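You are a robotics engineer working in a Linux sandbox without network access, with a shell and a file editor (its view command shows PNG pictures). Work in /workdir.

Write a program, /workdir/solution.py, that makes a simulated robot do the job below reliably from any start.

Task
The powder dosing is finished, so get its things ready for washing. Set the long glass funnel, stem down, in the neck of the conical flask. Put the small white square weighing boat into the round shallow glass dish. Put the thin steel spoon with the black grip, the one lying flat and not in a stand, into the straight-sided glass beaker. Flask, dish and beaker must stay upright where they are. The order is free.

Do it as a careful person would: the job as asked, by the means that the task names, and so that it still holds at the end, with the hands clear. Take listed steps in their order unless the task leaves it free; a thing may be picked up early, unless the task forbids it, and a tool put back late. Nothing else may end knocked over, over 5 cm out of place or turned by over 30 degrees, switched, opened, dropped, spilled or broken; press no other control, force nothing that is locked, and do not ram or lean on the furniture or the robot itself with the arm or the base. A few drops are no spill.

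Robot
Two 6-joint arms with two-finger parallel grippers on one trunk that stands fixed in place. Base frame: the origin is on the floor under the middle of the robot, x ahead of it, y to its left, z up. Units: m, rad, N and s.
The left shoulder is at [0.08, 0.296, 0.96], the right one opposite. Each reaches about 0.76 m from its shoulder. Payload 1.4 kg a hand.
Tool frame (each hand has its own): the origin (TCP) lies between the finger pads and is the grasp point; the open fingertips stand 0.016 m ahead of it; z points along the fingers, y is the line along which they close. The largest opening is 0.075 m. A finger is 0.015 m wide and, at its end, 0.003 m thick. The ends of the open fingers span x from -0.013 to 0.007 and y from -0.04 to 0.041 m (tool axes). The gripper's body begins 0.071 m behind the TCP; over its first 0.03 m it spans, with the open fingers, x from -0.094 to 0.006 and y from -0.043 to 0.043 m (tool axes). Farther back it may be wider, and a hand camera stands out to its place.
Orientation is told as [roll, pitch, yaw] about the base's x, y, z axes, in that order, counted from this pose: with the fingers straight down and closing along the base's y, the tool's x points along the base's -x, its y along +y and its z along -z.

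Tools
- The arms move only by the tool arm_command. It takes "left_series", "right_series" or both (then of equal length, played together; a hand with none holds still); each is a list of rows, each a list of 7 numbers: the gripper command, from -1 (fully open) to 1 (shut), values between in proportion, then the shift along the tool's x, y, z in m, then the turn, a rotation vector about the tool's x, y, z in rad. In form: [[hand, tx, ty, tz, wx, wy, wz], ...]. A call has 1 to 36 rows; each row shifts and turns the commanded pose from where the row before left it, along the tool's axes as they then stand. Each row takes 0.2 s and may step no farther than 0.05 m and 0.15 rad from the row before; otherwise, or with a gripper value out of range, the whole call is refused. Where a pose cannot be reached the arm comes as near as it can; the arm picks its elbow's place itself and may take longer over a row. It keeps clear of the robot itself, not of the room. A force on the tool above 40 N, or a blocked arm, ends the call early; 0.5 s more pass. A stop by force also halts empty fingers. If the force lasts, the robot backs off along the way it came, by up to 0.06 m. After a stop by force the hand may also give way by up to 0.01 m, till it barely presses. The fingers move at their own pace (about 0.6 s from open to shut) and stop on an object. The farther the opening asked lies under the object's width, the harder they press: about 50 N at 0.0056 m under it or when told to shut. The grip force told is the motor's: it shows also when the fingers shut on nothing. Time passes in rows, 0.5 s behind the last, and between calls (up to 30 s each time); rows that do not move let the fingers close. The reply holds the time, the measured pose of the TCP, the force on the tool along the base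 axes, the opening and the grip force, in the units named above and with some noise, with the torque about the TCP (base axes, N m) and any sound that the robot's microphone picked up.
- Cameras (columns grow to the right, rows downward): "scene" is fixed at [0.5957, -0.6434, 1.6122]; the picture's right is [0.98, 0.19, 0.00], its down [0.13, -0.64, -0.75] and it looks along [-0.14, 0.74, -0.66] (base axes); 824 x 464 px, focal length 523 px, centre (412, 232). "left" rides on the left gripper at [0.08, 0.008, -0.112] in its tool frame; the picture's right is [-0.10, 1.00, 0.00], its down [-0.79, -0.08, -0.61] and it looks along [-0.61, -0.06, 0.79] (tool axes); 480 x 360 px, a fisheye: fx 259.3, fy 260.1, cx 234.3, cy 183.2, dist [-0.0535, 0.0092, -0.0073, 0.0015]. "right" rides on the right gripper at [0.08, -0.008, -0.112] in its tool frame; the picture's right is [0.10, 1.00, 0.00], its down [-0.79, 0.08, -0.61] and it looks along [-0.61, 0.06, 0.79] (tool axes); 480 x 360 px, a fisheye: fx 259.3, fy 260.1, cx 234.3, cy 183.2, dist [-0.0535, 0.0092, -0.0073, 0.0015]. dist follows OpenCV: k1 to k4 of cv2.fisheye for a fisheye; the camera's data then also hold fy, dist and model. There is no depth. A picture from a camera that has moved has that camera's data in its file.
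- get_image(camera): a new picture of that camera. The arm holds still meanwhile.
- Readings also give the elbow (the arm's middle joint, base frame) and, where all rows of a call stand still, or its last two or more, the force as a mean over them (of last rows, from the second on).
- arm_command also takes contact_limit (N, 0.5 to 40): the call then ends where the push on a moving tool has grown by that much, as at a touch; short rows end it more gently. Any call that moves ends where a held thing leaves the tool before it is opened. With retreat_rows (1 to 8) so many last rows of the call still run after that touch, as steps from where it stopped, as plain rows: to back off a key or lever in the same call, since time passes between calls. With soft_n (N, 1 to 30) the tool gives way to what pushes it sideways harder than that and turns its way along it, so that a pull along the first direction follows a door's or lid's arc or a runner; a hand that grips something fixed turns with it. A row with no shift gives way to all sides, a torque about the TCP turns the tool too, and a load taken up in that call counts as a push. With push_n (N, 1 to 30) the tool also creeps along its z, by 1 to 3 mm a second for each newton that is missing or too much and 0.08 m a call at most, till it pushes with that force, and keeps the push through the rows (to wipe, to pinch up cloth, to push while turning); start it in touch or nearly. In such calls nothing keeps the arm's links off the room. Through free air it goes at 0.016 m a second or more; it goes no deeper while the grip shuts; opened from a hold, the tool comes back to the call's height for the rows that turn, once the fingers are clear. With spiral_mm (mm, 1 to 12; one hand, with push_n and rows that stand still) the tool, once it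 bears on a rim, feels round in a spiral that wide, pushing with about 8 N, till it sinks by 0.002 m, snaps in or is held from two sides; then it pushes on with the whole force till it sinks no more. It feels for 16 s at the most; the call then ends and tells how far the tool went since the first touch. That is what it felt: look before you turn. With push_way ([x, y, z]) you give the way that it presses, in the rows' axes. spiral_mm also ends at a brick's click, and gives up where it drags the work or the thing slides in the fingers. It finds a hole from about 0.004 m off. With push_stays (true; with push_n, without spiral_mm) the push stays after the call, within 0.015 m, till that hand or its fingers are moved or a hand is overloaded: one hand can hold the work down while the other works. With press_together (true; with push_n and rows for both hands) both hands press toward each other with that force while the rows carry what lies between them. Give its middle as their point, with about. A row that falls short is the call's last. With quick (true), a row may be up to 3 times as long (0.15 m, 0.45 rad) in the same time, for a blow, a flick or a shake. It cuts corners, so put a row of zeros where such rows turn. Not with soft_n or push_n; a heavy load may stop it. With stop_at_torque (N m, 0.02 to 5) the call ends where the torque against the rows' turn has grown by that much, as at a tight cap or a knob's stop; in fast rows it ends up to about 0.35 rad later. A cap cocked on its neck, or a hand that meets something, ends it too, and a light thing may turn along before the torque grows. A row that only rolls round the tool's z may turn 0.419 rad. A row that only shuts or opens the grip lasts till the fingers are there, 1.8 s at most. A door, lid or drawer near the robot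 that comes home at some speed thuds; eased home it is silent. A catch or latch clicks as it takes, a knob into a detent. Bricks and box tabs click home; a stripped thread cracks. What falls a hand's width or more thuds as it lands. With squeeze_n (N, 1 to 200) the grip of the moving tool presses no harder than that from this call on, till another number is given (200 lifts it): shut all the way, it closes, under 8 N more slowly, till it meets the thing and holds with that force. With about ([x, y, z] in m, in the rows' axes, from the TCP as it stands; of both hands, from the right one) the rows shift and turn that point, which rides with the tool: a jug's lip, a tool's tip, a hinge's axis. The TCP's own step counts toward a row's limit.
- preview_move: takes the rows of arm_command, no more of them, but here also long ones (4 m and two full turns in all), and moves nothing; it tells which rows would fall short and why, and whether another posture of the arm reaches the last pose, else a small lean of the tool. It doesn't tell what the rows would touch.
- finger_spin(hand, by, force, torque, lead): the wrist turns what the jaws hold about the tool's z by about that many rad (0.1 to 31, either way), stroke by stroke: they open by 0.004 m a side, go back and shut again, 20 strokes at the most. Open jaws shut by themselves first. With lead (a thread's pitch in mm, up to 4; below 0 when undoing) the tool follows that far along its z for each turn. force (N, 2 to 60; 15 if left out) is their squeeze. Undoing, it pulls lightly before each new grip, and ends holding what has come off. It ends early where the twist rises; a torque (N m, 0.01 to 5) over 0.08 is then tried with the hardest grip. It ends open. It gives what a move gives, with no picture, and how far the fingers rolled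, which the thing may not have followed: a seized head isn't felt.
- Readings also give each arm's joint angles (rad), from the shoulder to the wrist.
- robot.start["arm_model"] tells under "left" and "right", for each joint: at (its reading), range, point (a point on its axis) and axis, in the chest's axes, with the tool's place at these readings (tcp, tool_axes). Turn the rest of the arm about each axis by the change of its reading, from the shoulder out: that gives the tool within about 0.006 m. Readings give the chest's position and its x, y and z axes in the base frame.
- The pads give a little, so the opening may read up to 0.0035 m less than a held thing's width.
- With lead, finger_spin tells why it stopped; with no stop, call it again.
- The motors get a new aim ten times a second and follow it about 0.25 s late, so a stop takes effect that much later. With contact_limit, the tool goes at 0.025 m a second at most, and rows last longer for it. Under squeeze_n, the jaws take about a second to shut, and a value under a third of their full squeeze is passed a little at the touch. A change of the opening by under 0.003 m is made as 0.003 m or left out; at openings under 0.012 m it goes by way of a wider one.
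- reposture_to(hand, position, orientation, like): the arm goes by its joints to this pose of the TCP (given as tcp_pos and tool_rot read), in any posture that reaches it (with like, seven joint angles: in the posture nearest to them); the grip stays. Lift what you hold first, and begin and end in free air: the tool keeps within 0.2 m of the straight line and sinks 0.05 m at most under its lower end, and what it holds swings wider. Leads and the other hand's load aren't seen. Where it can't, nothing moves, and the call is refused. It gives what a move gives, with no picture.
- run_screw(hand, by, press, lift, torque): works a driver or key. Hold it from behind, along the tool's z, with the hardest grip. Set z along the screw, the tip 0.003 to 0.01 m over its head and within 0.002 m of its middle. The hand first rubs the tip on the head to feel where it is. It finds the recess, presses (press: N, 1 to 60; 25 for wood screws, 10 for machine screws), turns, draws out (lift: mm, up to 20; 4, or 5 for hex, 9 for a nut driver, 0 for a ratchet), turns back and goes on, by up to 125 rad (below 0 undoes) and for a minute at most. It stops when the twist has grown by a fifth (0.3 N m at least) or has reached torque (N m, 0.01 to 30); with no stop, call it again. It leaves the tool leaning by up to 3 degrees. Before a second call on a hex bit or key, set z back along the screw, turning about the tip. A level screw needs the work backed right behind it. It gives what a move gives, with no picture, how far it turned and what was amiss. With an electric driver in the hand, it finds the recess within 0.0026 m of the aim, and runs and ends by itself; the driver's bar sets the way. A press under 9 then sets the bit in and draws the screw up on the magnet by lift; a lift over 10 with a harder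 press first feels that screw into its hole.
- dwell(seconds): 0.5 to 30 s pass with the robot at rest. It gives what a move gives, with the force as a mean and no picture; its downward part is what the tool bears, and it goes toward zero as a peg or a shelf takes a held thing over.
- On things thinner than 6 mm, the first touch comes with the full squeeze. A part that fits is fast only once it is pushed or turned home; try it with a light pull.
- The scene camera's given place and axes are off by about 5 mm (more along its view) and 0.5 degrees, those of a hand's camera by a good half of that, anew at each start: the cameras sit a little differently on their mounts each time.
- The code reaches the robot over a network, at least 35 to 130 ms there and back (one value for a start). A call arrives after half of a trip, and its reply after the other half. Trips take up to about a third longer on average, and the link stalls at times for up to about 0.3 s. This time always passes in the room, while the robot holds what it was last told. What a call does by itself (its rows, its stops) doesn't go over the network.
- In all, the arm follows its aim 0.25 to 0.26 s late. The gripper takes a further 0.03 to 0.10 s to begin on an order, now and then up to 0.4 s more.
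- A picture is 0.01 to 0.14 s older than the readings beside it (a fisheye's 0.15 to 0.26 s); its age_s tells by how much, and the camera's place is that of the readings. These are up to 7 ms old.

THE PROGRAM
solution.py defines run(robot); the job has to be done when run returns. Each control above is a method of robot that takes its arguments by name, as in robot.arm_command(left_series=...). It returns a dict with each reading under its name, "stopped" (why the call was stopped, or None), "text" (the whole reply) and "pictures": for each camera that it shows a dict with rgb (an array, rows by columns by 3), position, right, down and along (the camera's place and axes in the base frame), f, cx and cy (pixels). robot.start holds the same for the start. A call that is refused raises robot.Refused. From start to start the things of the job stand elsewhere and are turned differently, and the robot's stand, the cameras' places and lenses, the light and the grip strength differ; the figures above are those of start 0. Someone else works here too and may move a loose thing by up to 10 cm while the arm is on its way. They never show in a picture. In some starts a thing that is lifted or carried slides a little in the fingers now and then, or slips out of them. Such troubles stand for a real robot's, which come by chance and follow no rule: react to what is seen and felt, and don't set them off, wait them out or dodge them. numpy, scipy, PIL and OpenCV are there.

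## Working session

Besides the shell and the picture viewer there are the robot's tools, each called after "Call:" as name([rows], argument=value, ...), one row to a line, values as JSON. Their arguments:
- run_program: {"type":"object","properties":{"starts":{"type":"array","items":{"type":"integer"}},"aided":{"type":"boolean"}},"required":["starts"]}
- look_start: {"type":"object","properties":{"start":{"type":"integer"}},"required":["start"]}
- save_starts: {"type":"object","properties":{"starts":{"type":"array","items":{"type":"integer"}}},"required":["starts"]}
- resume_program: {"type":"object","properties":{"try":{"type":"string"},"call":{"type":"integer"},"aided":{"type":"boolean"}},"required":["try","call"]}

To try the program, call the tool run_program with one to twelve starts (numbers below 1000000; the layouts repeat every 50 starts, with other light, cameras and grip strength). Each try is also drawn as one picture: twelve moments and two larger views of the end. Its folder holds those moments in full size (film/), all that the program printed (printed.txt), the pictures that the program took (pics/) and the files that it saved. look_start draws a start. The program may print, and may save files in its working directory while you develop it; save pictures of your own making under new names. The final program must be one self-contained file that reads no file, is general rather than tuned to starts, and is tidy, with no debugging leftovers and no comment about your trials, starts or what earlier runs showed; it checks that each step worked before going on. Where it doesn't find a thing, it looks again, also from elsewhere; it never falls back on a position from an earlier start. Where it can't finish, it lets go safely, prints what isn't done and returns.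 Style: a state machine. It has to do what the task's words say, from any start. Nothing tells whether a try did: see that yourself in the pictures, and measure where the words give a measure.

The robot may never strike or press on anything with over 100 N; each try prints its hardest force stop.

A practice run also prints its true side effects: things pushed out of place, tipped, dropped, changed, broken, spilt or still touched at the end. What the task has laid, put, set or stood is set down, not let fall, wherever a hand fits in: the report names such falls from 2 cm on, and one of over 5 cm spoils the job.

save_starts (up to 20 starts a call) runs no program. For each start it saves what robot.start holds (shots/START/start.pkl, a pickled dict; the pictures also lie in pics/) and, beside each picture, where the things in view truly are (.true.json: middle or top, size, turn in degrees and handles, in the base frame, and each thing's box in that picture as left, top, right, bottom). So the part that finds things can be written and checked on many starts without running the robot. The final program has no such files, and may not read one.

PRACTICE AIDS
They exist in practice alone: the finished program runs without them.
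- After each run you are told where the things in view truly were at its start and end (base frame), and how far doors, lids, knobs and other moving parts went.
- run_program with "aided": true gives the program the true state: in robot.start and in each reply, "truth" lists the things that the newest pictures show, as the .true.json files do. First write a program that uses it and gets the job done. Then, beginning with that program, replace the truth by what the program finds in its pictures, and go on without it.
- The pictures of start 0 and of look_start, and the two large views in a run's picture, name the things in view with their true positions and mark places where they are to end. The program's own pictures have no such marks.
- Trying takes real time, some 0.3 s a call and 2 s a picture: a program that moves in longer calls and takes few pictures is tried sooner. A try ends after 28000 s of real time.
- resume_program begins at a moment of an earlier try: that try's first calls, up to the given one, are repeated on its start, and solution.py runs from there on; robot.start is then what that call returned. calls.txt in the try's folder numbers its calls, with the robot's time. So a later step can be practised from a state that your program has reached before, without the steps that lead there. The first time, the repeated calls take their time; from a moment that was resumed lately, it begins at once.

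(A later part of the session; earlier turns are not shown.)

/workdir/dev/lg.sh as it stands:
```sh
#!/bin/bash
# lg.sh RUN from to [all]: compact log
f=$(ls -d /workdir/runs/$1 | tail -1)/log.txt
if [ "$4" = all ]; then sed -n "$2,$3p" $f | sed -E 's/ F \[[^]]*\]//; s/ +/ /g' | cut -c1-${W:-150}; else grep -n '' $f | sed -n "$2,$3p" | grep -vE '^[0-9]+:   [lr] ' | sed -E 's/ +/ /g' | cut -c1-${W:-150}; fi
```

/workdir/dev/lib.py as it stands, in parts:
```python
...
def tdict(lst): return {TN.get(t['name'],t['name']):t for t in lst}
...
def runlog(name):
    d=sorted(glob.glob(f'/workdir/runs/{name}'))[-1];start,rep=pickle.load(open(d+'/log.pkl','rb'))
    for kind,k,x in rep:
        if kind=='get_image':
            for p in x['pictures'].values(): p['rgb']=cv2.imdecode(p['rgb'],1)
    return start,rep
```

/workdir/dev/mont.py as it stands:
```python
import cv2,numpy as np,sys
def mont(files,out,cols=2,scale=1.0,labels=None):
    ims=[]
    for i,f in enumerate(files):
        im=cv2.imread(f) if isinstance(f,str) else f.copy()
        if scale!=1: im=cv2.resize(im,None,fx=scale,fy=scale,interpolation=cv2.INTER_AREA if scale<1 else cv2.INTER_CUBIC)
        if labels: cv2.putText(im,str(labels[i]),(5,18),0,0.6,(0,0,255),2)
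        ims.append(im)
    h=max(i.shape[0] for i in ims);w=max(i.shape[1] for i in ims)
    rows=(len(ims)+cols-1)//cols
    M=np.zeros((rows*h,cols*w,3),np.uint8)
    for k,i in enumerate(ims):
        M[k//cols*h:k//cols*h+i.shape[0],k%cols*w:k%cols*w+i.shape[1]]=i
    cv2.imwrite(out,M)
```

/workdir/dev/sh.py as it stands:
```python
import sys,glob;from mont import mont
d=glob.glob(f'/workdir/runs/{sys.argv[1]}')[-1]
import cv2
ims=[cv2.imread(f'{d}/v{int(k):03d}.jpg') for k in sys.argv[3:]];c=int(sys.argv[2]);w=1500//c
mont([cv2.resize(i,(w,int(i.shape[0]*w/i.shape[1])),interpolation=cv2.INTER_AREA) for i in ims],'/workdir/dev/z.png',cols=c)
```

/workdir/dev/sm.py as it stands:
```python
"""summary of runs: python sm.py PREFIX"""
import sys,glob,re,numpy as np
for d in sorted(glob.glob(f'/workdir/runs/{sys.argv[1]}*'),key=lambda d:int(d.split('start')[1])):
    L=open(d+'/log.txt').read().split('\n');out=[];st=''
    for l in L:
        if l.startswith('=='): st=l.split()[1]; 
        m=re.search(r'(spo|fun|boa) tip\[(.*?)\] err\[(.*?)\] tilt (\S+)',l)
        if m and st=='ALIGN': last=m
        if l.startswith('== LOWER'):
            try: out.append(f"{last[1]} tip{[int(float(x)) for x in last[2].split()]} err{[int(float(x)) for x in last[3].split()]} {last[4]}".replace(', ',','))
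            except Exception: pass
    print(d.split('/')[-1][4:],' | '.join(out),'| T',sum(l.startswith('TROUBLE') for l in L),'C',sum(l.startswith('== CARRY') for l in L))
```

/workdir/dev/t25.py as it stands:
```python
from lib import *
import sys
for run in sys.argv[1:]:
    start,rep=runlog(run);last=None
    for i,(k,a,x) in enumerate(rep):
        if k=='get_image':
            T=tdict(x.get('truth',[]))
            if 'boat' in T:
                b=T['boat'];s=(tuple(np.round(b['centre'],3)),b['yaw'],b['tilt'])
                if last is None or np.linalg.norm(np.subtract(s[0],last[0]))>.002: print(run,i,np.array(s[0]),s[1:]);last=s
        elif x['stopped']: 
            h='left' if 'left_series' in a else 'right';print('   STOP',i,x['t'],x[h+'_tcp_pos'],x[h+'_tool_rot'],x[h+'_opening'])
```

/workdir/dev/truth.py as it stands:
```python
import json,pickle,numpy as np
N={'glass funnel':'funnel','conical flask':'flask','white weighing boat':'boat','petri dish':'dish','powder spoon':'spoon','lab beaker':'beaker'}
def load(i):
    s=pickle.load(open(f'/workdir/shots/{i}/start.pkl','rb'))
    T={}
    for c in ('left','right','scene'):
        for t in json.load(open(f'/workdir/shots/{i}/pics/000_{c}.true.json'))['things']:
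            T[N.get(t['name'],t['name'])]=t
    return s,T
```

```bash
cd /workdir; tail -qn1 runs/009*/log.txt | tr '\n' ' '; python dev/sm.py 009; n=$(grep -n TROUBLE runs/009_start9/log.txt | head -1 | cut -d: -f1); dev/lg.sh 009_start9 $((n-6)) $((n+75)) all | sed -E 's/ (bea|fla|dis|fun|boa) [-0-9.]+(\([0-9.]+\))?//g' | cut -c1-130
```

```text
cpu 35 MB 523 cpu 41 MB 524 cpu 47 MB 527 cpu 50 MB 530 cpu 35 MB 523 cpu 59 MB 441 start0 boa tip[4,0,50] err[-2,0,-1] 0/0 | spo tip[0,-1,126] err[3,1,-8] 21/23 | fun tip[-2,-6,164] err[1,4,-3] 1/0 | T 0 C 3
start5 boa tip[1,1,41] err[0,0,0] 5/6 | spo tip[4,-4,116] err[-3,3,0] 21/21 | fun tip[1,3,159] err[0,-4,-3] 0/0 | T 0 C 3
start9 boa tip[1,0,47] err[-1,0,0] 1/1 | fun tip[1,4,150] err[-1,-3,3] 1/1 | T 3 C 3
start13 boa tip[1,0,42] err[-3,1,-5] 4/6 | spo tip[-4,3,119] err[5,-2,-6] 21/23 | fun tip[-3,3,158] err[2,-1,-4] 0/1 | T 0 C 3
start17 boa tip[-1,-1,40] err[1,0,-3] 0/0 | spo tip[-2,5,107] err[3,-4,3] 22/25 | fun tip[1,0,158] err[-2,3,-2] 1/1 | T 1 C 3
start25 boa tip[4,0,48] err[0,1,-1] 1/5 | spo tip[2,3,118] err[-1,-4,-1] 21/21 | fun tip[-2,0,162] err[0,-1,-7] 0/1 | T 1 C 3
 r 8 d0.0 t 89.4 o 0.0318 25.3 z 0.9344
== LIFT call 55
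 r 9 d55.4 t 91.8 o 0.0318 25.1 z 0.9728 miss [-1.3 0.6 -4.1 0.1 0.7 0.2]
== CARRY call 56
0.0134 [-0.0881 0.384 1. ]
 r 27 d216.8 t 95.0 o 0.0 41.0 z 1.0397 stopped in row 7 (right hand): the held thing left the tool; the commanded pose is now the
TROUBLE the right arm stopped: stopped in row 7 (right hand): the held thing left the tool; the commanded pose is now the measured
== RECOVER call 57
 r 8 d0.0 t 97.2 o 0.0 41.3 z 1.0398
 r 2 d0.0 t 98.6 o 0.0522 0.0 z 1.0397
 l 23 d400.0 t 103.9 o 0.0749 0.0 z 1.115
 r 15 d236.3 t 107.6 o 0.0522 0.0 z 1.1245
 r 2 d0.0 t 109.2 o 0.0749 0.1 z 1.1244
== SURVEY call 62
v27 scene FOUND spo 0.57 FOUND spo 0.56 |
v28 left spo 0.52 |
v29 right spo 0.54 |
== CHOOSE call 65
spoon -0.001 right
relay (-inf, None, None, None)
== PREPARE call 65
v30 scene spo 0.56 |
 l 26 d400.3 t 125.3 o 0.0749 0.1 z 1.0802
v31 left spo 0.53 |
== APPROACH call 68
 r 2 d0.0 t 127.5 o 0.0522 0.0 z 1.1239
 r 15 d235.4 t 131.2 o 0.0522 0.1 z 1.0552
v32 scene spo 0.57 |
v33 right spo 0.57(0.8) |
 r 2 d0.0 t 133.7 o 0.0522 0.1 z 1.0552
 r 17 d53.6 t 137.9 o 0.0522 0.0 z 0.9995
v34 scene spo 0.59(0.4) |
v35 right spo 0.44(0.9) |
== GRASP call 76
 r 7 d29.4 t 141.4 o 0.0522 0.1 z 0.9711 miss [ 0.6 -0.2 0.1 -0. 0.2 0.3]
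v36 right spo 0.40(0.9) spo 0.40(0.9) spo 0.43 NOTFOUND |
v37 right spo 0.39(0.9) spo 0.40(0.9) spo 0.43 NOTFOUND |
v38 scene |
TROUBLE the spoon is not between the fingers
== RECOVER call 80
 r 2 d0.0 t 147.2 o 0.0522 0.2 z 0.9706
 r 10 d68.9 t 149.8 o 0.0522 0.1 z 1.0303 miss [-1. -0.3 2.2 -0.1 -0.5 0.1]
 l 26 d390.4 t 155.7 o 0.0749 0.0 z 1.1142
 r 14 d231.3 t 159.1 o 0.0522 0.1 z 1.1242
 r 2 d0.0 t 160.4 o 0.0749 0.0 z 1.1242
== SURVEY call 85
v39 scene spo 0.57 |
v40 left spo 0.51 |
v41 right spo 0.53 |
== CHOOSE call 88
spoon -0.0009 right
relay (-inf, None, None, None)
== PREPARE call 88
v42 scene spo 0.56 |
 l 23 d435.6 t 169.2 o 0.0749 0.0 z 1.0705
v43 left spo 0.43 |
== APPROACH call 91
 r 2 d0.0 t 171.5 o 0.0522 0.0 z 1.124
 r 15 d234.3 t 175.2 o 0.0522 0.0 z 1.0537
v44 scene spo 0.57(0.9) |
v45 right spo 0.55(0.8) |
 r 2 d0.0 t 177.7 o 0.0522 0.0 z 1.0538
 r 15 d62.9 t 181.4 o 0.0522 0.1 z 0.9982
v46 scene spo 0.58(0.4) |
v47 right spo 0.50(0.9) |
== GRASP call 99
 r 7 d28.2 t 185.0 o 0.0522 0.1 z 0.9714 miss [-0.1 -1.1 0.7 0.1 0.2 -0.3]
v48 right spo 0.42(0.9) spo 0.42(0.9) spo 0.46 FOUND spo 0.46 |
v49 right spo 0.44 |
 r 7 d26.2 t 189.2 o 0.0522 0.1 z 0.9475 miss [-0.1 -0.9 -0.1 -0.3 -0.1 0.1]
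v50 right spo 0.42(0.9) |
 r 4 d6.0 t 191.2 o 0.0522 0.1 z 0.9443 miss [ 0.4 -0.6 1.6 -0.2 -0.2 -0. ]
 r 4 d1.8 t 192.6 o 0.0522 0.1 z 0.9421 miss [ 0. 0.6 0. 0.3 -0.2 0.1]
 settled [0.1 0.7 0. ]
 r 8 d0.0 t 197.0 o 0.0003 0.1 z 0.9368
TROUBLE the fingers did not close on the spoon as planned
== RECOVER call 107
 r 2 d0.0 t 198.7 o 0.0522 0.2 z 0.9389
 r 10 d70.4 t 201.3 o 0.0522 0.1 z 0.9947 miss [-2.2 -0.6 -1.4 -0.3 0.7 -0.3]
 l 23 d433.6 t 206.6 o 0.0749 0.1 z 1.1149
 r 15 d253.8 t 210.3 o 0.0522 0.0 z 1.1274
 r 2 d0.0 t 211.5 o 0.0749 0.1 z 1.1273
```

```bash
cd /workdir/dev; python sh.py 009_start9 2 27 36 50 51; python - <<'EOF'
from lib import *
start,rep=runlog('009_start9');last=None
for i,(k,a,x) in enumerate(rep):
    if k=='get_image':
        T=tdict(x['truth'])
        if 'spoon' in T:
            s=(T['spoon']['centre'],T['spoon']['yaw'],T['spoon']['tilt'])
            if s!=last: print(i,s)
            last=s
EOF
grep -A8 '^v51' ../runs/009_start9/log.txt | cut -c1-150
```

```text
2 ([0.46, -0.25, 0.924], -179.0, 90)
62 ([0.47, -0.192, 0.926], 56.0, 90)
112 ([0.451, -0.202, 0.926], 76.0, 90)
v51 scene bea 0.53 fun 0.48 fla 0.50 dis 0.56 spo -0.01 boa 0.54 spo -0.01 spo 0.54 FOUND spo 0.58 |
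v52 left fun 0.47 fla 0.26 dis 0.47 spo 0.50(0.8) boa 0.44 |
v53 right bea 0.48 fun 0.53 fla 0.41(0.7) dis 0.48 spo 0.49 boa 0.36 |
== CHOOSE call 115
spoon -0.0029 right
relay (-inf, None, None, None)
funnel 0.0153 right
== PREPARE call 115
v54 scene bea 0.53 fun 0.48 fla 0.50 dis 0.58 spo 0.57 boa 0.55 |
```

View /workdir/dev/z.png

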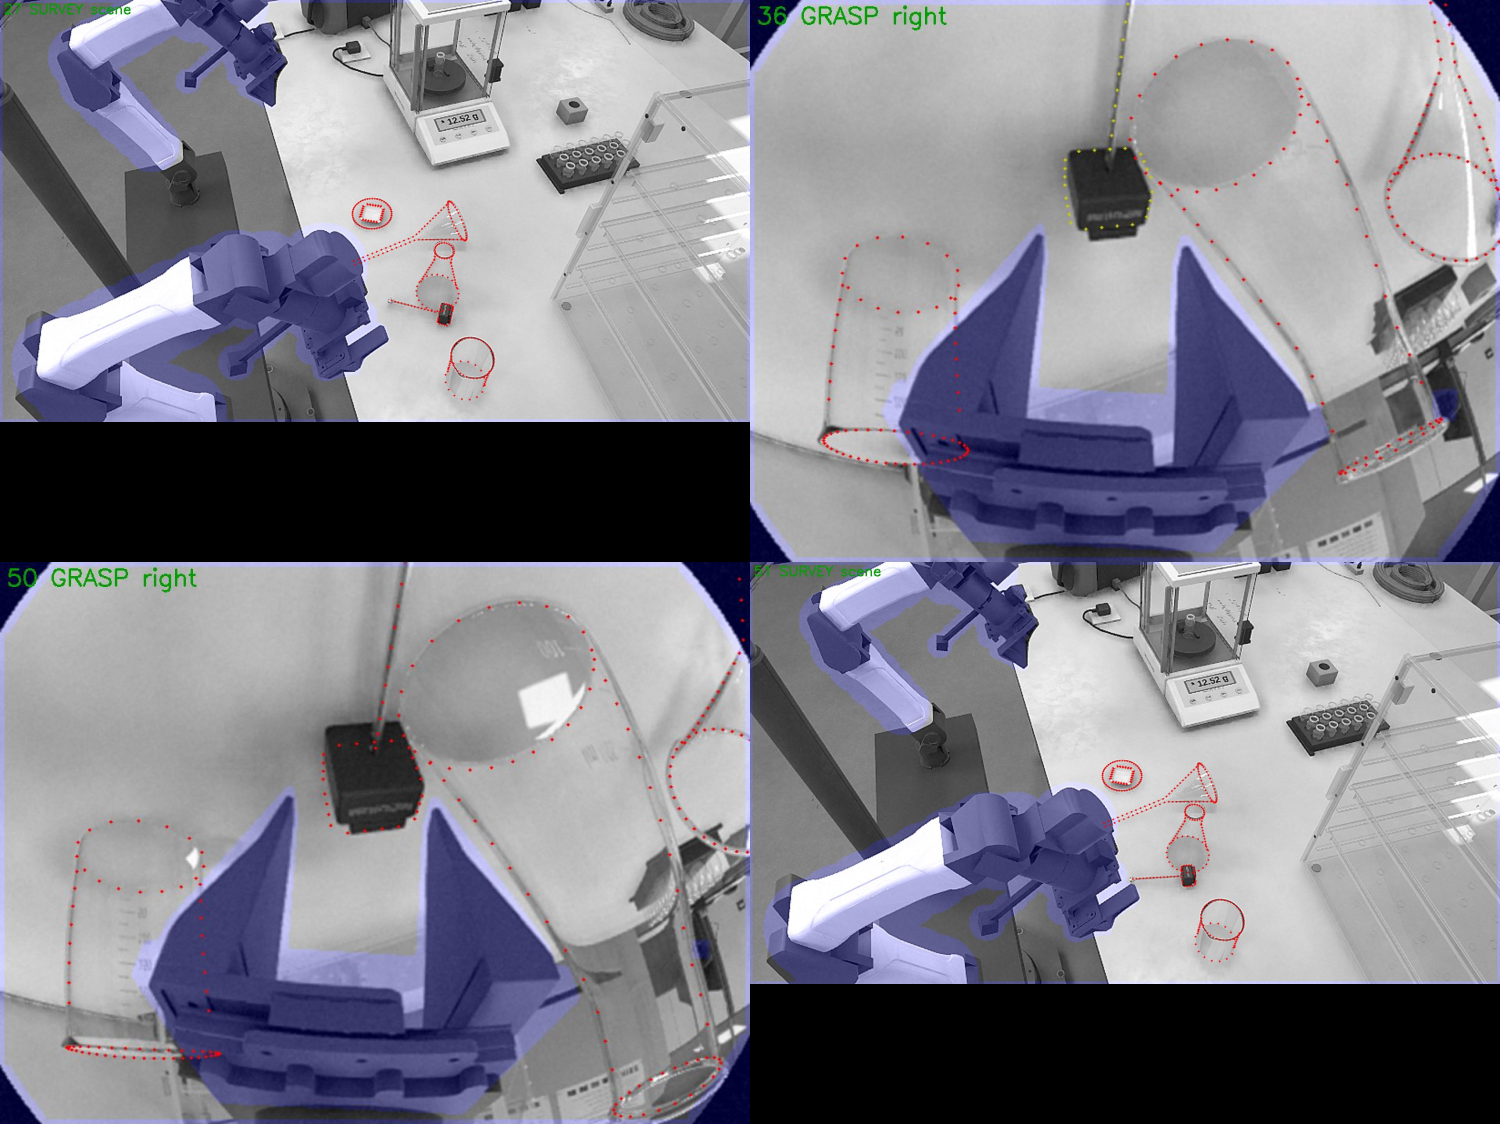

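```bash
cd /workdir; n=$(grep -n TROUBLE runs/009_start17/log.txt | head -1 | cut -d: -f1); dev/lg.sh 009_start17 $((n-12)) $((n+1)) all | sed -E 's/ (bea|fla|fun|spo) [-0-9.]+(\([0-9.]+\))?//g' | cut -c1-130; cd dev; python t25.py 009_start17 | head -3; n=$(grep -B3 TROUBLE ../runs/009_start17/log.txt | head -1 | cut -d' ' -f1 | tr -d v); python sh.py 009_start17 2 $((n-1)) $n;  n=$(grep -n TROUBLE ../runs/009_start25/log.txt | head -1 | cut -d: -f1); ./lg.sh 009_start25 $n $((n+40)) | sed -E 's/ (bea|fla|fun|boa|dis) [-0-9.]+(\([0-9.]+\))?//g' | cut -c1-100
```

```text
 l 17 d301.9 t 19.0 o 0.075 0.1 z 1.0185
v5 scene boa 0.61(0.8) |
v6 left dis 0.65(0.6) boa 0.60 |
 l 2 d0.0 t 20.9 o 0.07 0.1 z 1.0191
 l 5 d41.9 t 22.5 o 0.07 0.0 z 0.9692
v7 scene dis 0.69(0.3) boa 0.57(0.4) |
v8 left dis 0.62(0.5) boa 0.52 NOTFOUND |
== GRASP call 15
 l 6 d34.4 t 25.2 o 0.07 0.0 z 0.9491 miss [-0.9 -0.3 2.6 0. 0.3 0.1]
v9 left dis 0.60(0.3) boa 0.03 boa 0.03 NOTFOUND boa 0.22 NOTFOUND |
v10 left dis 0.60(0.3) boa 0.02 boa 0.02 NOTFOUND boa 0.24 NOTFOUND |
v11 scene dis 0.70(0.4) |
TROUBLE the boat is not between the fingers
== RECOVER call 19
009_start17 4 [0.603 0.264 0.915] (63.0, 0)
009_start17 16 [0.626 0.324 0.915] (69.0, 0)
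009_start17 39 [0.472 0.116 0.963] (66.0, 1)
75:TROUBLE the right arm stopped: stopped in row 6 (right hand): the held thing left the tool; the c
76:== RECOVER call 49
83:== SURVEY call 55
84:v23 scene FOUND spo 0.56 FOUND spo 0.56 |
85:v24 left spo 0.60 |
86:v25 right spo 0.56 |
87:== CHOOSE call 58
88:spoon 0.0083 right
89:== PREPARE call 58
90:v26 scene spo 0.55 |
92:v27 left spo 0.64 |
93:== APPROACH call 61
96:v28 scene spo 0.53(0.6) |
97:v29 right spo 0.55(0.9) |
98:== GRASP call 65
100:v30 right spo 0.54(0.9) |
102:v31 right spo 0.52(0.9) |
106: settled [-0.9 -1. -0.6]
108:== LIFT call 73
110:== CARRY call 74
111:0.0065 [0.2148 0.384 1. ]
113:== ALIGN call 75
114:v32 left spo 0.50(0.7) | spo tip[ 15. 13. 136.] err[-0. -7. -3.] tilt 17/17
115:v33 scene spo 0.53(0.6) | spo tip[ 15. 13. 136.] err[-1. -5. -2.] tilt 17/17
```

View /workdir/dev/z.png

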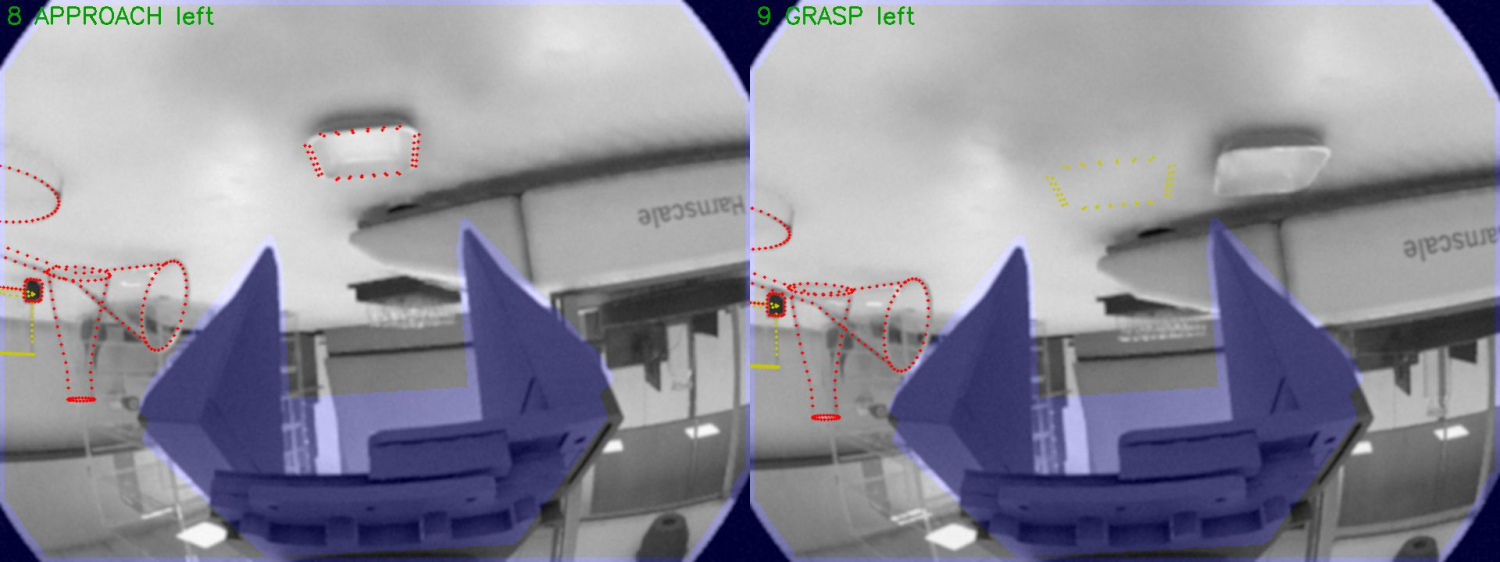

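```bash
cd /workdir; wc -l parts/*.py; cat parts/p0_head.py; cat parts/p1_robot.py
```

```text
   85 parts/p0_head.py
   83 parts/p1_robot.py
  354 parts/p2_vision.py
  274 parts/p3_world.py
  268 parts/p4_plan.py
  444 parts/p5_task.py
 1508 total
"""Gets the powder dosing things ready for washing.

The funnel goes stem down into the flask, the weighing boat into the dish and the spoon into
the beaker. Things are found by matching their outlines in the pictures, the same outlines tell
where the hands truly are, and every move is checked for reach and clearance before it is made.
"""
import copy
import enum
import itertools

import cv2
import numpy as np
from scipy.spatial.transform import Rotation

BENCH = 0.91                                  # height of the bench top
UP = np.array([0.0, 0.0, 1.0])
SIDE = {"left": 1, "right": -1}
DEG = np.pi / 180


# ---------------------------------------------------------------------------------- geometry

def turn(vector):
    """Rotation matrices of rotation vectors (any leading shape)."""
    vector = np.asarray(vector, float)
    return Rotation.from_rotvec(vector.reshape(-1, 3)).as_matrix().reshape(vector.shape + (3,))


def turn_of(matrix):
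    return Rotation.from_matrix(matrix).as_rotvec()


def spin(axis, angle):
    """Rotation matrices about base axis 0, 1 or 2."""
    angle = np.asarray(angle, float)
    i, j = (axis + 1) % 3, (axis + 2) % 3
    out = np.zeros(angle.shape + (3, 3))
    out[..., axis, axis] = 1
    out[..., i, i] = out[..., j, j] = np.cos(angle)
    out[..., j, i] = np.sin(angle)
    out[..., i, j] = -out[..., j, i]
    return out


def apply(matrix, vector):
    return np.einsum("...ij,...j->...i", matrix, vector)


def unit(vector):
    return vector / (np.linalg.norm(vector, axis=-1, keepdims=True) + 1e-12)


def compose(a, b):
    """Poses are pairs (position, rotation); this is pose b, given in frame a."""
    return a[0] + apply(a[1], b[0]), a[1] @ b[1]


def inverse(a):
    back = np.swapaxes(a[1], -1, -2)
    return -apply(back, a[0]), back


def shifted(pose, by):
    return pose[0] + by, pose[1]


def twisted(pose, twist):
    """The pose moved by twist[:3] and turned about its own origin by twist[3:] (base axes)."""
    return pose[0] + twist[..., :3], turn(twist[..., 3:]) @ pose[1]


def twist_between(a, b):
    return np.r_[b[0] - a[0], turn_of(b[1] @ a[1].T)]


def differs(a, b, shift, angle):
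    twist = twist_between(a, b)
    return np.linalg.norm(twist[:3]) > shift or np.linalg.norm(twist[3:]) > angle


def spread(shift, angle):
    """Uncertainty of a pose, as a twist of standard deviations."""
    return np.r_[np.broadcast_to(shift, 3), np.broadcast_to(angle, 3)]


# --------------------------------------------------------------------------- the robot's body

FINGERS_DOWN = np.diag([-1.0, 1.0, -1.0])
UPPER_ARM, FOREARM = np.array([0, 0, 0.264]), np.array([-0.06, 0, 0.245])
WRIST, HAND = np.array([0, 0, 0.074]), np.array([0.044, 0, 0.1664])
JOINT_LOW = np.array([-1.3, -1.536, 0.33, -1.536, -1.536, -2.059])
JOINT_HIGH = np.array([1.3, 2.059, 3.054, 1.536, 1.536, 2.059])
OPEN = 0.075


def tool_axes(yaw, tilt, roll=0.0):
    """Fingers down, then rolled about x, swung forward by tilt and turned by yaw."""
    return spin(2, yaw) @ spin(0, roll) @ spin(1, -np.asarray(tilt)) @ FINGERS_DOWN


def arm_root(hand):
    return np.array([0.06, 0.3 * SIDE[hand], 0.96])


def links(hand, joints):
    """Frames of upper arm, forearm, wrist and tool, for joint angles of any leading shape."""
    q = np.moveaxis(joints, -1, 0)
    swing = spin(2, q[0])
    upper = arm_root(hand) + 0.02 * swing[..., 0], swing @ spin(1, q[1])
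    fore = compose(upper, (UPPER_ARM, spin(1, q[2])))
    wrist = compose(fore, (FOREARM, spin(1, q[3])))
    roll = compose(wrist, (WRIST, spin(0, q[4]) @ spin(2, q[5])))
    return upper, fore, wrist, compose(roll, (HAND, np.eye(3)))


def joints_for(hand, pose):
    """Joint angles of tool poses, and how far these lie inside the arm's reach (m; < 0: beyond)."""
    pivot = pose[0] - apply(pose[1], HAND) - arm_root(hand)
    swing = np.arctan2(pivot[..., 1], pivot[..., 0])
    m = spin(2, -swing) @ pose[1]
    pitch = (np.arctan2(m[..., 0, 2], m[..., 2, 2]) + 1) % (2 * np.pi) - 1
    out = np.hypot(pivot[..., 0], pivot[..., 1]) - 0.02 - WRIST[2] * np.sin(pitch)
    up = pivot[..., 2] - WRIST[2] * np.cos(pitch)
    a, b, span = UPPER_ARM[2], np.linalg.norm(FOREARM), np.hypot(out, up)
    bend = np.arccos(np.clip((span ** 2 - a * a - b * b) / (2 * a * b), -1, 1))
    shoulder = np.arctan2(out, up) - np.arctan2(b * np.sin(bend), a + b * np.cos(bend))
    elbow = bend + np.arctan2(-FOREARM[0], FOREARM[2])
    joints = np.stack([swing, shoulder, elbow, pitch - shoulder - elbow,
                       -np.arcsin(np.clip(m[..., 1, 2], -1, 1)), np.arctan2(m[..., 1, 0], m[..., 1, 1])], -1)
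    return joints, a + b - span


def joint_room(joints):
    """How far the joints are from their limits, as a length at the hand."""
    return 0.15 * np.minimum(joints - JOINT_LOW, JOINT_HIGH - joints).min(-1)


def beads(start, end, count):
    """Balls (x, y, z, radius) in a row."""
    return np.linspace(start, end, count)


def hand_balls(hand, opening):
    """The gripper with its camera, as balls in the tool frame."""
    o, y = opening / 2, 0.008 * SIDE[hand]
    half = np.vstack([
        [[0.001, o + 0.002, 0.013, 0.003], [0.004, o + 0.002, 0.006, 0.003], [-0.005, o + 0.002, 0.006, 0.003]],
        beads([0.003, o + 0.003, -0.002, 0.004], [-0.002, o + 0.016, -0.056, 0.009], 6),
        beads([-0.010, o + 0.003, -0.002, 0.004], [-0.050, o + 0.012, -0.058, 0.012], 5),
        beads([-0.002, o + 0.016, -0.062, 0.011], [-0.083, o + 0.016, -0.062, 0.011], 6),
        beads([-0.006, 0.031, -0.084, 0.016], [-0.082, 0.031, -0.084, 0.016], 4)])
    return np.vstack([half, half * [1, -1, 1, 1],
                      beads([-0.009, 0, -0.085, 0.016], [-0.079, 0, -0.085, 0.016], 3),
                      beads([-0.044, 0, -0.11, 0.034], [-0.044, 0, -0.166, 0.034], 3),
                      beads([-0.005, 0, -0.125, 0.01], [0.068, y, -0.122, 0.01], 5),
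                      [[0.087, y, -0.121, 0.017]]])


LINK_BALLS = (beads([0, 0, 0.08, 0.05], [0, 0, 0.264, 0.05], 5),
              beads([-0.05, 0, 0.02, 0.046], [-0.06, 0, 0.245, 0.04], 7),
              np.array([[-0.025, 0, 0.02, 0.034], [0.022, 0, 0.04, 0.032], [-0.06, 0, 0.074, 0.044]]))


def placed(pose, balls):
    centres = balls[:, :3] @ np.swapaxes(pose[1], -1, -2) + pose[0][..., None, :]
    return np.concatenate([centres, np.broadcast_to(balls[:, 3:], centres.shape[:-1] + (1,))], -1)
```

```bash
cd /workdir; cat parts/p2_vision.py
```

```text
# ------------------------------------------------------------------------ outlines of things

LINE, STEP, SHINE = 0, 1, 2      # a dark line; an edge that is darker to its left; a bright line
FUNNEL_STEM, FUNNEL_CONE = 0.142, 0.094
SPOON_GRIP = np.array([0.014, 0.016, 0.0125])             # half sizes
SPOON_LENGTH = 0.1115                                     # from the grip's middle to the bowl's end
FLASK_HEIGHT, BEAKER_HEIGHT = 0.145, 0.095


def ring(radius, height, count, kind):
    angle = (np.arange(count) + 0.5) * 2 * np.pi / count
    c, s = np.cos(angle), np.sin(angle)
    points = np.stack([radius * c, radius * s, height + 0 * c], -1)
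    return points, np.stack([-s, c, 0 * c], -1), kind, 1.0


def flanks(eye, low, high, count):
    """Both silhouette lines of a cone between two (radius, height) pairs, as seen from eye."""
    share = np.tile((np.arange(count) + 0.5) / count, 2)
    radius, height = low[0] + share * (high[0] - low[0]), low[1] + share * (high[1] - low[1])
    slope = (high[0] - low[0]) / (high[1] - low[1])
    x, y, z = (eye[..., k, None] for k in range(3))
    cosine = (low[0] + slope * (z - low[1])) / np.hypot(x, y)
    angle = np.arctan2(y, x) + np.repeat([1, -1], count) * np.arccos(np.clip(cosine, -1, 1))
    c, s = np.cos(angle), np.sin(angle)
    points = np.stack([radius * c, radius * s, height + 0 * c], -1)
    return points, np.stack([slope * c, slope * s, 1 + 0 * c], -1), LINE, np.abs(cosine) < 0.95


def block(eye, half, count):
    """The edges of a dark box that lie on its silhouette, as seen from eye."""
    parts = []
    for along, sign_a, sign_b in itertools.product(range(3), (1, -1), (1, -1)):
        a, b = (along + 1) % 3, (along + 2) % 3
        points = np.zeros((count, 3))
        points[:, along] = half[along] * 1.7 * ((np.arange(count) + 0.5) / count - 0.5)
        points[:, a], points[:, b] = sign_a * half[a], sign_b * half[b]
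        way = (sign_a * eye[..., a] > half[a]) * 1.0 - (sign_b * eye[..., b] > half[b])
        tangent = (way * sign_a * sign_b)[..., None, None] * np.eye(3)[along]
        parts.append((points, tangent, STEP, np.abs(way)[..., None]))
    return parts


def square(half, height, count, kind):
    run = ((np.arange(count) + 0.5) / count - 0.5) * 1.6 * half
    side = np.stack([half + 0 * run, run, height + 0 * run], -1)
    quarters = spin(2, np.arange(4) * np.pi / 2)
    return [(side @ q.T, q[:, 1] * (-1 if kind == STEP else 1), kind, 1.0) for q in quarters]


FINGER_EDGE = np.array([[-0.042, 0.0375, -0.0375], [-0.0254, 0.0375, -0.0125], [-0.0154, 0.0375, 0.003],
                        [-0.0039, 0.0375, 0.0146], [0.006, 0.039, 0.0184], [0.006, 0.042, 0.003],
                        [0.006, 0.0446, -0.012], [0.006, 0.0526, -0.031], [0.006, 0.0608, -0.0507],
                        [0.006, 0.0613, -0.059]])


def gripper_edges():
    """The silhouette of the open fingers as their own camera sees it."""
    parts = []
    for side in (1, -1):
        for a, b, count in zip(FINGER_EDGE, FINGER_EDGE[1:], (6, 4, 3, 2, 3, 3, 4, 4, 2)):
            points = (a + np.outer((np.arange(count) + 0.5) / count, b - a)) * [1, side, 1]
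            parts.append((points, -side * unit(b - a) * [1, side, 1], STEP, 1.0))
    return parts


def outline(name, eye):
    """Points, tangents, kinds and weights of a thing's visible curves, in its own frame."""
    if name == "dish":
        parts = [ring(0.043, 0.0128, 48, LINE)]
    elif name == "beaker":
        parts = [ring(0.0345, 0.095, 40, LINE), flanks(eye, (0.0323, 0.01), (0.0323, 0.08), 8),
                 ring(0.0346, 0.002, 16, STEP)]
    elif name == "flask":
        parts = [ring(0.017, 0.1434, 24, LINE), flanks(eye, (0.0151, 0.108), (0.0151, 0.135), 3),
                 flanks(eye, (0.0384, 0.008), (0.0151, 0.107), 10), ring(0.0416, 0.002, 24, STEP)]
    elif name == "funnel":
        parts = [ring(0.0442, 0.0932, 36, LINE), flanks(eye, (0.0045, 0.0), (0.0407, 0.09), 12),
                 flanks(eye, (0.0039, -FUNNEL_STEM), (0.0039, 0.0), 14)]
    elif name == "boat":
        parts = square(0.0236, 0.01, 6, STEP) + square(0.0218, 0.01, 6, SHINE)
    elif name == "upturned boat":
        parts = square(0.0195, 0.01, 12, STEP)
    elif name == "gripper":
        parts = gripper_edges()
    else:
        rod = np.outer(np.linspace(-0.105, -0.02, 14), UP)
        parts = block(eye, np.array([0.0119, 0.0154, 0.011]), 4) + [(rod, UP, LINE, 1.0)]
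    shapes = [eye.shape[:-1] + (part[0].shape[-2],) for part in parts]
    points, tangents = (np.concatenate([np.broadcast_to(part[k], shape + (3,))
                                        for part, shape in zip(parts, shapes)], -2) for k in (0, 1))
    kinds = np.concatenate([np.full(shape[-1], part[2]) for part, shape in zip(parts, shapes)])
    weights = np.concatenate([np.broadcast_to(part[3], shape) for part, shape in zip(parts, shapes)], -1)
    return points, tangents, kinds, weights * 1.0


# How things rest on the bench: outline, height and tilt of their frame. The second way follows a fall.
POSTURES = {"boat": (("boat", 0.0, 0), ("upturned boat", 0.0, 0)),
            "spoon": (("spoon", SPOON_GRIP[0], 90), ("spoon", SPOON_GRIP[2], 180)),
            "funnel": (("funnel", 0.0285, 80),),
            **{name: ((name, 0.0, 0),) for name in ("dish", "beaker", "flask")}}


def resting(posture, x, y, yaw):
    """Poses of a thing on the bench; a funnel or spoon that lies has its z along yaw."""
    x, y, yaw = np.broadcast_arrays(x, y, yaw)
    return np.stack([x, y, BENCH + posture[1] + 0 * x], -1), spin(2, yaw) @ spin(1, posture[2] * DEG)


def yaw_of(pose):
    return np.arctan2(-pose[1][0, 1], pose[1][1, 1])


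# ---------------------------------------------------------------------------------- pictures

class Belief:
    """All unknowns as one Gaussian; each is a deviation in units of its first spread."""

    def __init__(self):
        self.mean, self.covariance = np.zeros(0), np.zeros((0, 0))

    def claim(self, count):
        slots = np.arange(count) + len(self.mean)
        self.mean, self.covariance = np.pad(self.mean, (0, count)), np.pad(self.covariance, (0, count))
        self.forget(slots)
        return slots

    def forget(self, slots, kept=0.0):
        """Lets these unknowns take new values, which keep the given share of the old ones."""
        self.mean[slots] *= kept
        self.covariance[slots] *= kept
        self.covariance[:, slots] *= kept
        self.covariance[slots, slots] += 1 - kept ** 2

    def loosen(self, slots, by):
        self.covariance[slots, slots] += np.square(by)

    def draws(self, slots, count, rng):
        """Random states in which these slots vary; the first one is the mean."""
        root = np.linalg.cholesky(self.covariance[np.ix_(slots, slots)] + 1e-12 * np.eye(len(slots)))
        states = np.tile(self.mean, (count, 1))
        states[1:, slots] += 1.2 * rng.normal(size=(count - 1, len(slots))) @ root.T
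        return states

    def fit(self, pairs, start=None, windows=(3, 2.5, 2, 1.5, 1.5, 1), keep=False):
        """The state in which outlines and pictures of the (view, thing) pairs agree best, and
        how unlikely it was beforehand. With keep, the belief takes it in."""
        bodies = list({id(body): body for pair in pairs for body in pair}.values())
        slots = np.unique(np.concatenate([body.slots for body in bodies]))
        before = np.linalg.inv(self.covariance[np.ix_(slots, slots)])
        state = (self.mean if start is None else start).copy()
        nudges = np.zeros((len(slots) + 1, len(state)))
        nudges[1 + np.arange(len(slots)), slots] = 1e-4
        for window in windows:
            poses, twists = {}, {}
            for body in bodies:
                p, r = body.pose_at(state + nudges)
                change = r[1:] @ r[0].T
                poses[id(body)] = p[0], r[0]
                twists[id(body)] = np.c_[p[1:] - p[0], change[:, 2, 1], change[:, 0, 2], change[:, 1, 0]].T / 1e-4
            normal, pull = before.copy(), before @ (self.mean - state)[slots]
            for view, thing in pairs:
                offsets, weights, slopes, points = view.offsets(thing.shape, poses[id(thing)], poses[id(view)], window)
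                jacobian = sum(sign * np.hstack([slopes, np.cross(points - poses[id(body)][0], slopes)])
                               @ twists[id(body)] for body, sign in ((thing, 1), (view, -1)))
                normal += jacobian.T @ (jacobian * weights[:, None])
                pull += jacobian.T @ (weights * offsets)
            state[slots] += np.linalg.solve(normal, pull)
        step = (state - self.mean)[slots]
        if keep:
            gain = self.covariance[:, slots] @ before
            self.mean = self.mean + gain @ step
            self.covariance -= gain @ (self.covariance[np.ix_(slots, slots)] - np.linalg.inv(normal)) @ gain.T
            self.covariance = (self.covariance + self.covariance.T) / 2
        return state, step @ before @ step


class Body:
    """Something with an uncertain pose: pose_at(states) depends on these slots of the state."""

    def __init__(self, name, slots, pose_at):
        self.name, self.shape, self.slots, self.pose_at = name, name, slots, pose_at


def camera_pose(picture):
    axes = np.array([picture["right"], picture["down"], picture["along"]], float).T
    return np.array(picture["position"], float), Rotation.from_matrix(axes).as_matrix()


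class View(Body):
    """A picture with its line and edge maps; its pose is that of the camera."""

    WAYS = 12                                                       # orientations per half turn

    def __init__(self, picture, camera):
        super().__init__(camera.name, camera.slots, camera.pose_at)
        self.focal = np.array([picture["f"], picture.get("fy", picture["f"])])
        self.centre = np.array([picture["cx"], picture["cy"]]) - 0.5
        self.fisheye = picture["dist"] if picture.get("model") == "fisheye" else None
        self.gray = np.asarray(picture["rgb"], np.float32).mean(2)
        self.usable = np.zeros(self.gray.shape, np.uint8)
        self.usable[3:-3, 3:-3] = 1
        if self.fisheye is not None:
            y, x = np.indices(self.gray.shape)
            rim = (cv2.blur(self.gray, (3, 3)) < 12) & (np.hypot(x - self.centre[0], y - self.centre[1]) > 220)
            self.usable[cv2.dilate(rim.astype(np.uint8), np.ones((11, 11))) > 0] = 0
        self.filter()

    def against(self, gray, usable):
        """This view without the fine detail that an earlier picture of the same fixed camera showed too."""
        view = copy.copy(self)
        view.usable = self.usable & usable
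        gain = np.median(((self.gray + 1) / (gray + 1))[view.usable > 0])
        view.gray = np.maximum(self.gray - gain * (gray - cv2.GaussianBlur(gray, (0, 0), 6)), 0)
        view.filter(any_line=True)
        return view

    def filter(self, any_line=False):
        """Fills the maps [kind, orientation, row, column] of strength over the grain."""
        level = cv2.GaussianBlur(self.gray, (0, 0), 3) + 30
        bright = level > np.percentile(level, 55)
        y, x = np.mgrid[-6:7, -6:7].astype(np.float32)

        def responses(width, order):
            out = []
            for angle in np.arange(self.WAYS) * np.pi / self.WAYS:
                across = (x * np.cos(angle) + y * np.sin(angle)) / width
                bell = np.exp(-0.5 * (across ** 2 + ((y * np.cos(angle) - x * np.sin(angle)) / 2) ** 2))
                kernel = bell * (across if order == 1 else across ** 2 - (bell * across ** 2).sum() / bell.sum())
                out.append(cv2.filter2D(self.gray, -1, kernel / np.abs(kernel).sum()) / level)
            out = np.array(out)
            return out / max(1.48 * np.median(np.abs(out[::3, bright])), 0.002)

        ridge, edge = responses(0.9, 2), responses(0.9, 1)
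        dark = np.maximum(ridge - 0.4 * np.abs(edge), 0.3 * np.abs(edge))
        shine = -ridge - 0.2 * np.abs(edge)
        self.strength = np.empty((4 * self.WAYS,) + self.gray.shape, np.float16)
        self.evidence = np.empty(self.strength.shape, np.uint8)     # 127 stands for certainty
        for k, layer in enumerate(itertools.chain(np.maximum(dark, shine) if any_line else dark, edge, -edge, shine)):
            self.strength[k], self.evidence[k] = layer, 127.5 - 381 / (np.maximum(layer, 1) + 2)
        self.busy = np.maximum(self.evidence.max(0) / 127 - 0.25, 0)
        self.merits = {}

    def merit(self, slack):
        """Evidence over the clutter around it, for outlines that may lie slack pixels off."""
        if slack not in self.merits:
            disc = cv2.getStructuringElement(cv2.MORPH_ELLIPSE, (2 * slack + 1, 2 * slack + 1))
            wide = np.array([cv2.dilate(layer, disc) for layer in self.evidence], np.int8)
            for a, b in ((0, 1), (1, 3), (3, 4)):
                group = wide[a * self.WAYS:b * self.WAYS]
                group -= np.rint(cv2.GaussianBlur(group.mean(0, np.float32), (0, 0), 4 + slack)).astype(np.int8)
            self.merits[slack] = wide
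        return self.merits[slack]

    def project(self, points):
        """Pixels of points given in the camera's frame."""
        flat, depth = points[..., :2], points[..., 2]
        if self.fisheye is None:
            scale = 1 / np.maximum(depth, 1e-3)
        else:
            radius = np.hypot(flat[..., 0], flat[..., 1]) + 1e-9
            angle = np.arctan2(radius, depth)
            k, s = self.fisheye, np.minimum(angle, 1.3) ** 2
            scale = angle * (1 + s * (k[0] + s * (k[1] + s * (k[2] + s * k[3])))) / radius
        return flat * scale[..., None] * self.focal + self.centre

    def cell(self, pixels):
        rows, columns = self.gray.shape
        return (np.clip(pixels[..., 1] + 0.5, 0, rows - 1).astype(int),
                np.clip(pixels[..., 0] + 0.5, 0, columns - 1).astype(int))

    def hide(self, balls, camera, margin):
        """Marks what lies behind (or around) these balls as not usable."""
        centres = (balls[:, :3] - camera[0]) @ camera[1]
        distance = np.linalg.norm(centres, axis=1)
        ahead = (centres[:, 2] > 0.3 * distance) & (distance > 0.03)
        radii = (balls[:, 3] + margin) / distance * self.focal[0]
        if self.fisheye is None:
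            radii *= (distance / np.maximum(centres[:, 2], 1e-3)) ** 1.5
        for pixel, radius in zip(self.project(centres[ahead]), radii[ahead]):
            cv2.circle(self.usable, (int(pixel[0]), int(pixel[1])), int(radius + 2), 0, -1)

    def hide_hull(self, points, camera):
        inside = (points - camera[0]) @ camera[1]
        if inside[:, 2].min() > 0.01:
            hull = cv2.convexHull(self.project(inside).astype(np.int32))
            cv2.fillConvexPoly(self.usable, hull, 0)
            cv2.polylines(self.usable, [hull], True, 0, 5)

    def trace(self, name, seen, every=1):
        """Pixels, normals, map layers, weights and points of a thing at pose seen (camera frame)."""
        points, tangents, kinds, weights = outline(name, inverse(seen)[0])
        back = np.swapaxes(seen[1], -1, -2)
        points = points[..., ::every, :] @ back + seen[0][..., None, :]
        pixels = self.project(points)
        way = self.project(points + 1e-3 * (tangents[..., ::every, :] @ back)) - pixels
        angle = np.arctan2(way[..., 0], -way[..., 1])
        sector = np.rint(angle * self.WAYS / np.pi).astype(int)
        kinds = kinds[::every]
        layers = np.array([0, 1, 3])[kinds] * self.WAYS + sector % (np.array([1, 2, 1])[kinds] * self.WAYS)
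        return pixels, angle, layers, weights[..., ::every], points

    def match(self, name, pose, camera, slack=1, every=1):
        """Mean merit of a thing's outline at the poses, and the share of it that is in view."""
        pixels, _, layers, weights, _ = self.trace(name, compose(inverse(camera), pose), every)
        cell = self.cell(pixels)
        shown = weights * self.usable[cell]
        total = weights.sum(-1) + 1e-9
        return (self.merit(slack)[(layers,) + cell] * shown).sum(-1) / (127 * total), shown.sum(-1) / total

    def doubt(self, name, pose, camera):
        """What speaks against a find: a grip that is not black, no plain bench round a boat or dish."""
        seen = compose(inverse(camera), pose)

        def cells(points):
            return self.cell(self.project(points @ np.swapaxes(seen[1], -1, -2) + seen[0][..., None, :]))

        if name == "spoon":
            grip = self.gray[cells(np.vstack([np.eye(3), -np.eye(3)]) * 0.006)].mean(-1)
            bench = self.gray[cells(np.array(list(itertools.product([0.014], (-0.04, 0.04), (-0.08, -0.04, 0, 0.04)))))]
            return np.clip(1.5 * (grip / (np.median(bench, -1) + 1) - 0.35), 0, 0.5)
        if name not in ("boat", "upturned boat", "dish"):
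            return 0.0
        halo = 9 * np.linalg.norm(seen[0], axis=-1)[..., None, None] / self.focal[0]
        around = cells(ring(1, 0, 20, LINE)[0] * ((0.044 if name == "dish" else 0.031) + halo) + 0.005 * UP)
        inside = self.gray[cells(ring(0.008, 0.005, 4, LINE)[0])].mean(-1)
        unlike = np.abs(np.log((np.median(self.gray[around], -1) + 1) / (inside + 1)))
        clutter = np.sort(np.where(self.usable[around], self.busy[around], 0.15), -1)[..., :14].mean(-1)
        return 1.5 * clutter + np.clip(2 * (unlike - 0.12), 0, 0.5) + 0.06 * (name == "upturned boat")

    def offsets(self, name, pose, camera, window):
        """How far the picture's curves lie beside the thing's outline, with weights and slopes."""
        pixels, angle, layers, weights, points = self.trace(name, compose(inverse(camera), pose))
        normals = np.stack([np.cos(angle), np.sin(angle)], -1)
        steps = np.arange(-int(4 * window) - 2, int(4 * window) + 3) * 0.5
        rows, columns = self.gray.shape
        probe = np.clip(pixels[:, None] + steps[:, None] * normals[:, None], 0, (columns - 1.01, rows - 1.01))
        u, v = probe[..., 0].astype(int), probe[..., 1].astype(int)
        a, b = probe[..., 0] - u, probe[..., 1] - v
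        layer, s = layers[:, None], self.strength
        profile = ((s[layer, v, u] * (1 - a) + s[layer, v, u + 1] * a) * (1 - b)
                   + (s[layer, v + 1, u] * (1 - a) + s[layer, v + 1, u + 1] * a) * b)
        before, here, after = profile[:, :-2], profile[:, 1:-1], profile[:, 2:]
        clear = np.maximum(here - 1, 0)
        peaks = (here >= before) * (here > after) * clear / (clear + 4) * np.exp(-0.5 * (steps[1:-1] / window) ** 2)
        best = np.arange(len(pixels)), peaks.argmax(1)
        bend = np.minimum(before[best] - 2 * here[best] + after[best], -1e-6)
        offsets = steps[1:-1][best[1]] + np.clip(0.25 * (before[best] - after[best]) / bend, -0.25, 0.25)
        weights = weights * peaks[best] * self.usable[self.cell(pixels)]
        slopes = np.stack([((self.project(points + 1e-4 * axis) - pixels) * normals).sum(-1) / 1e-4
                           for axis in camera[1]], -1)
        return offsets, weights, slopes, points @ camera[1].T + camera[0]
```

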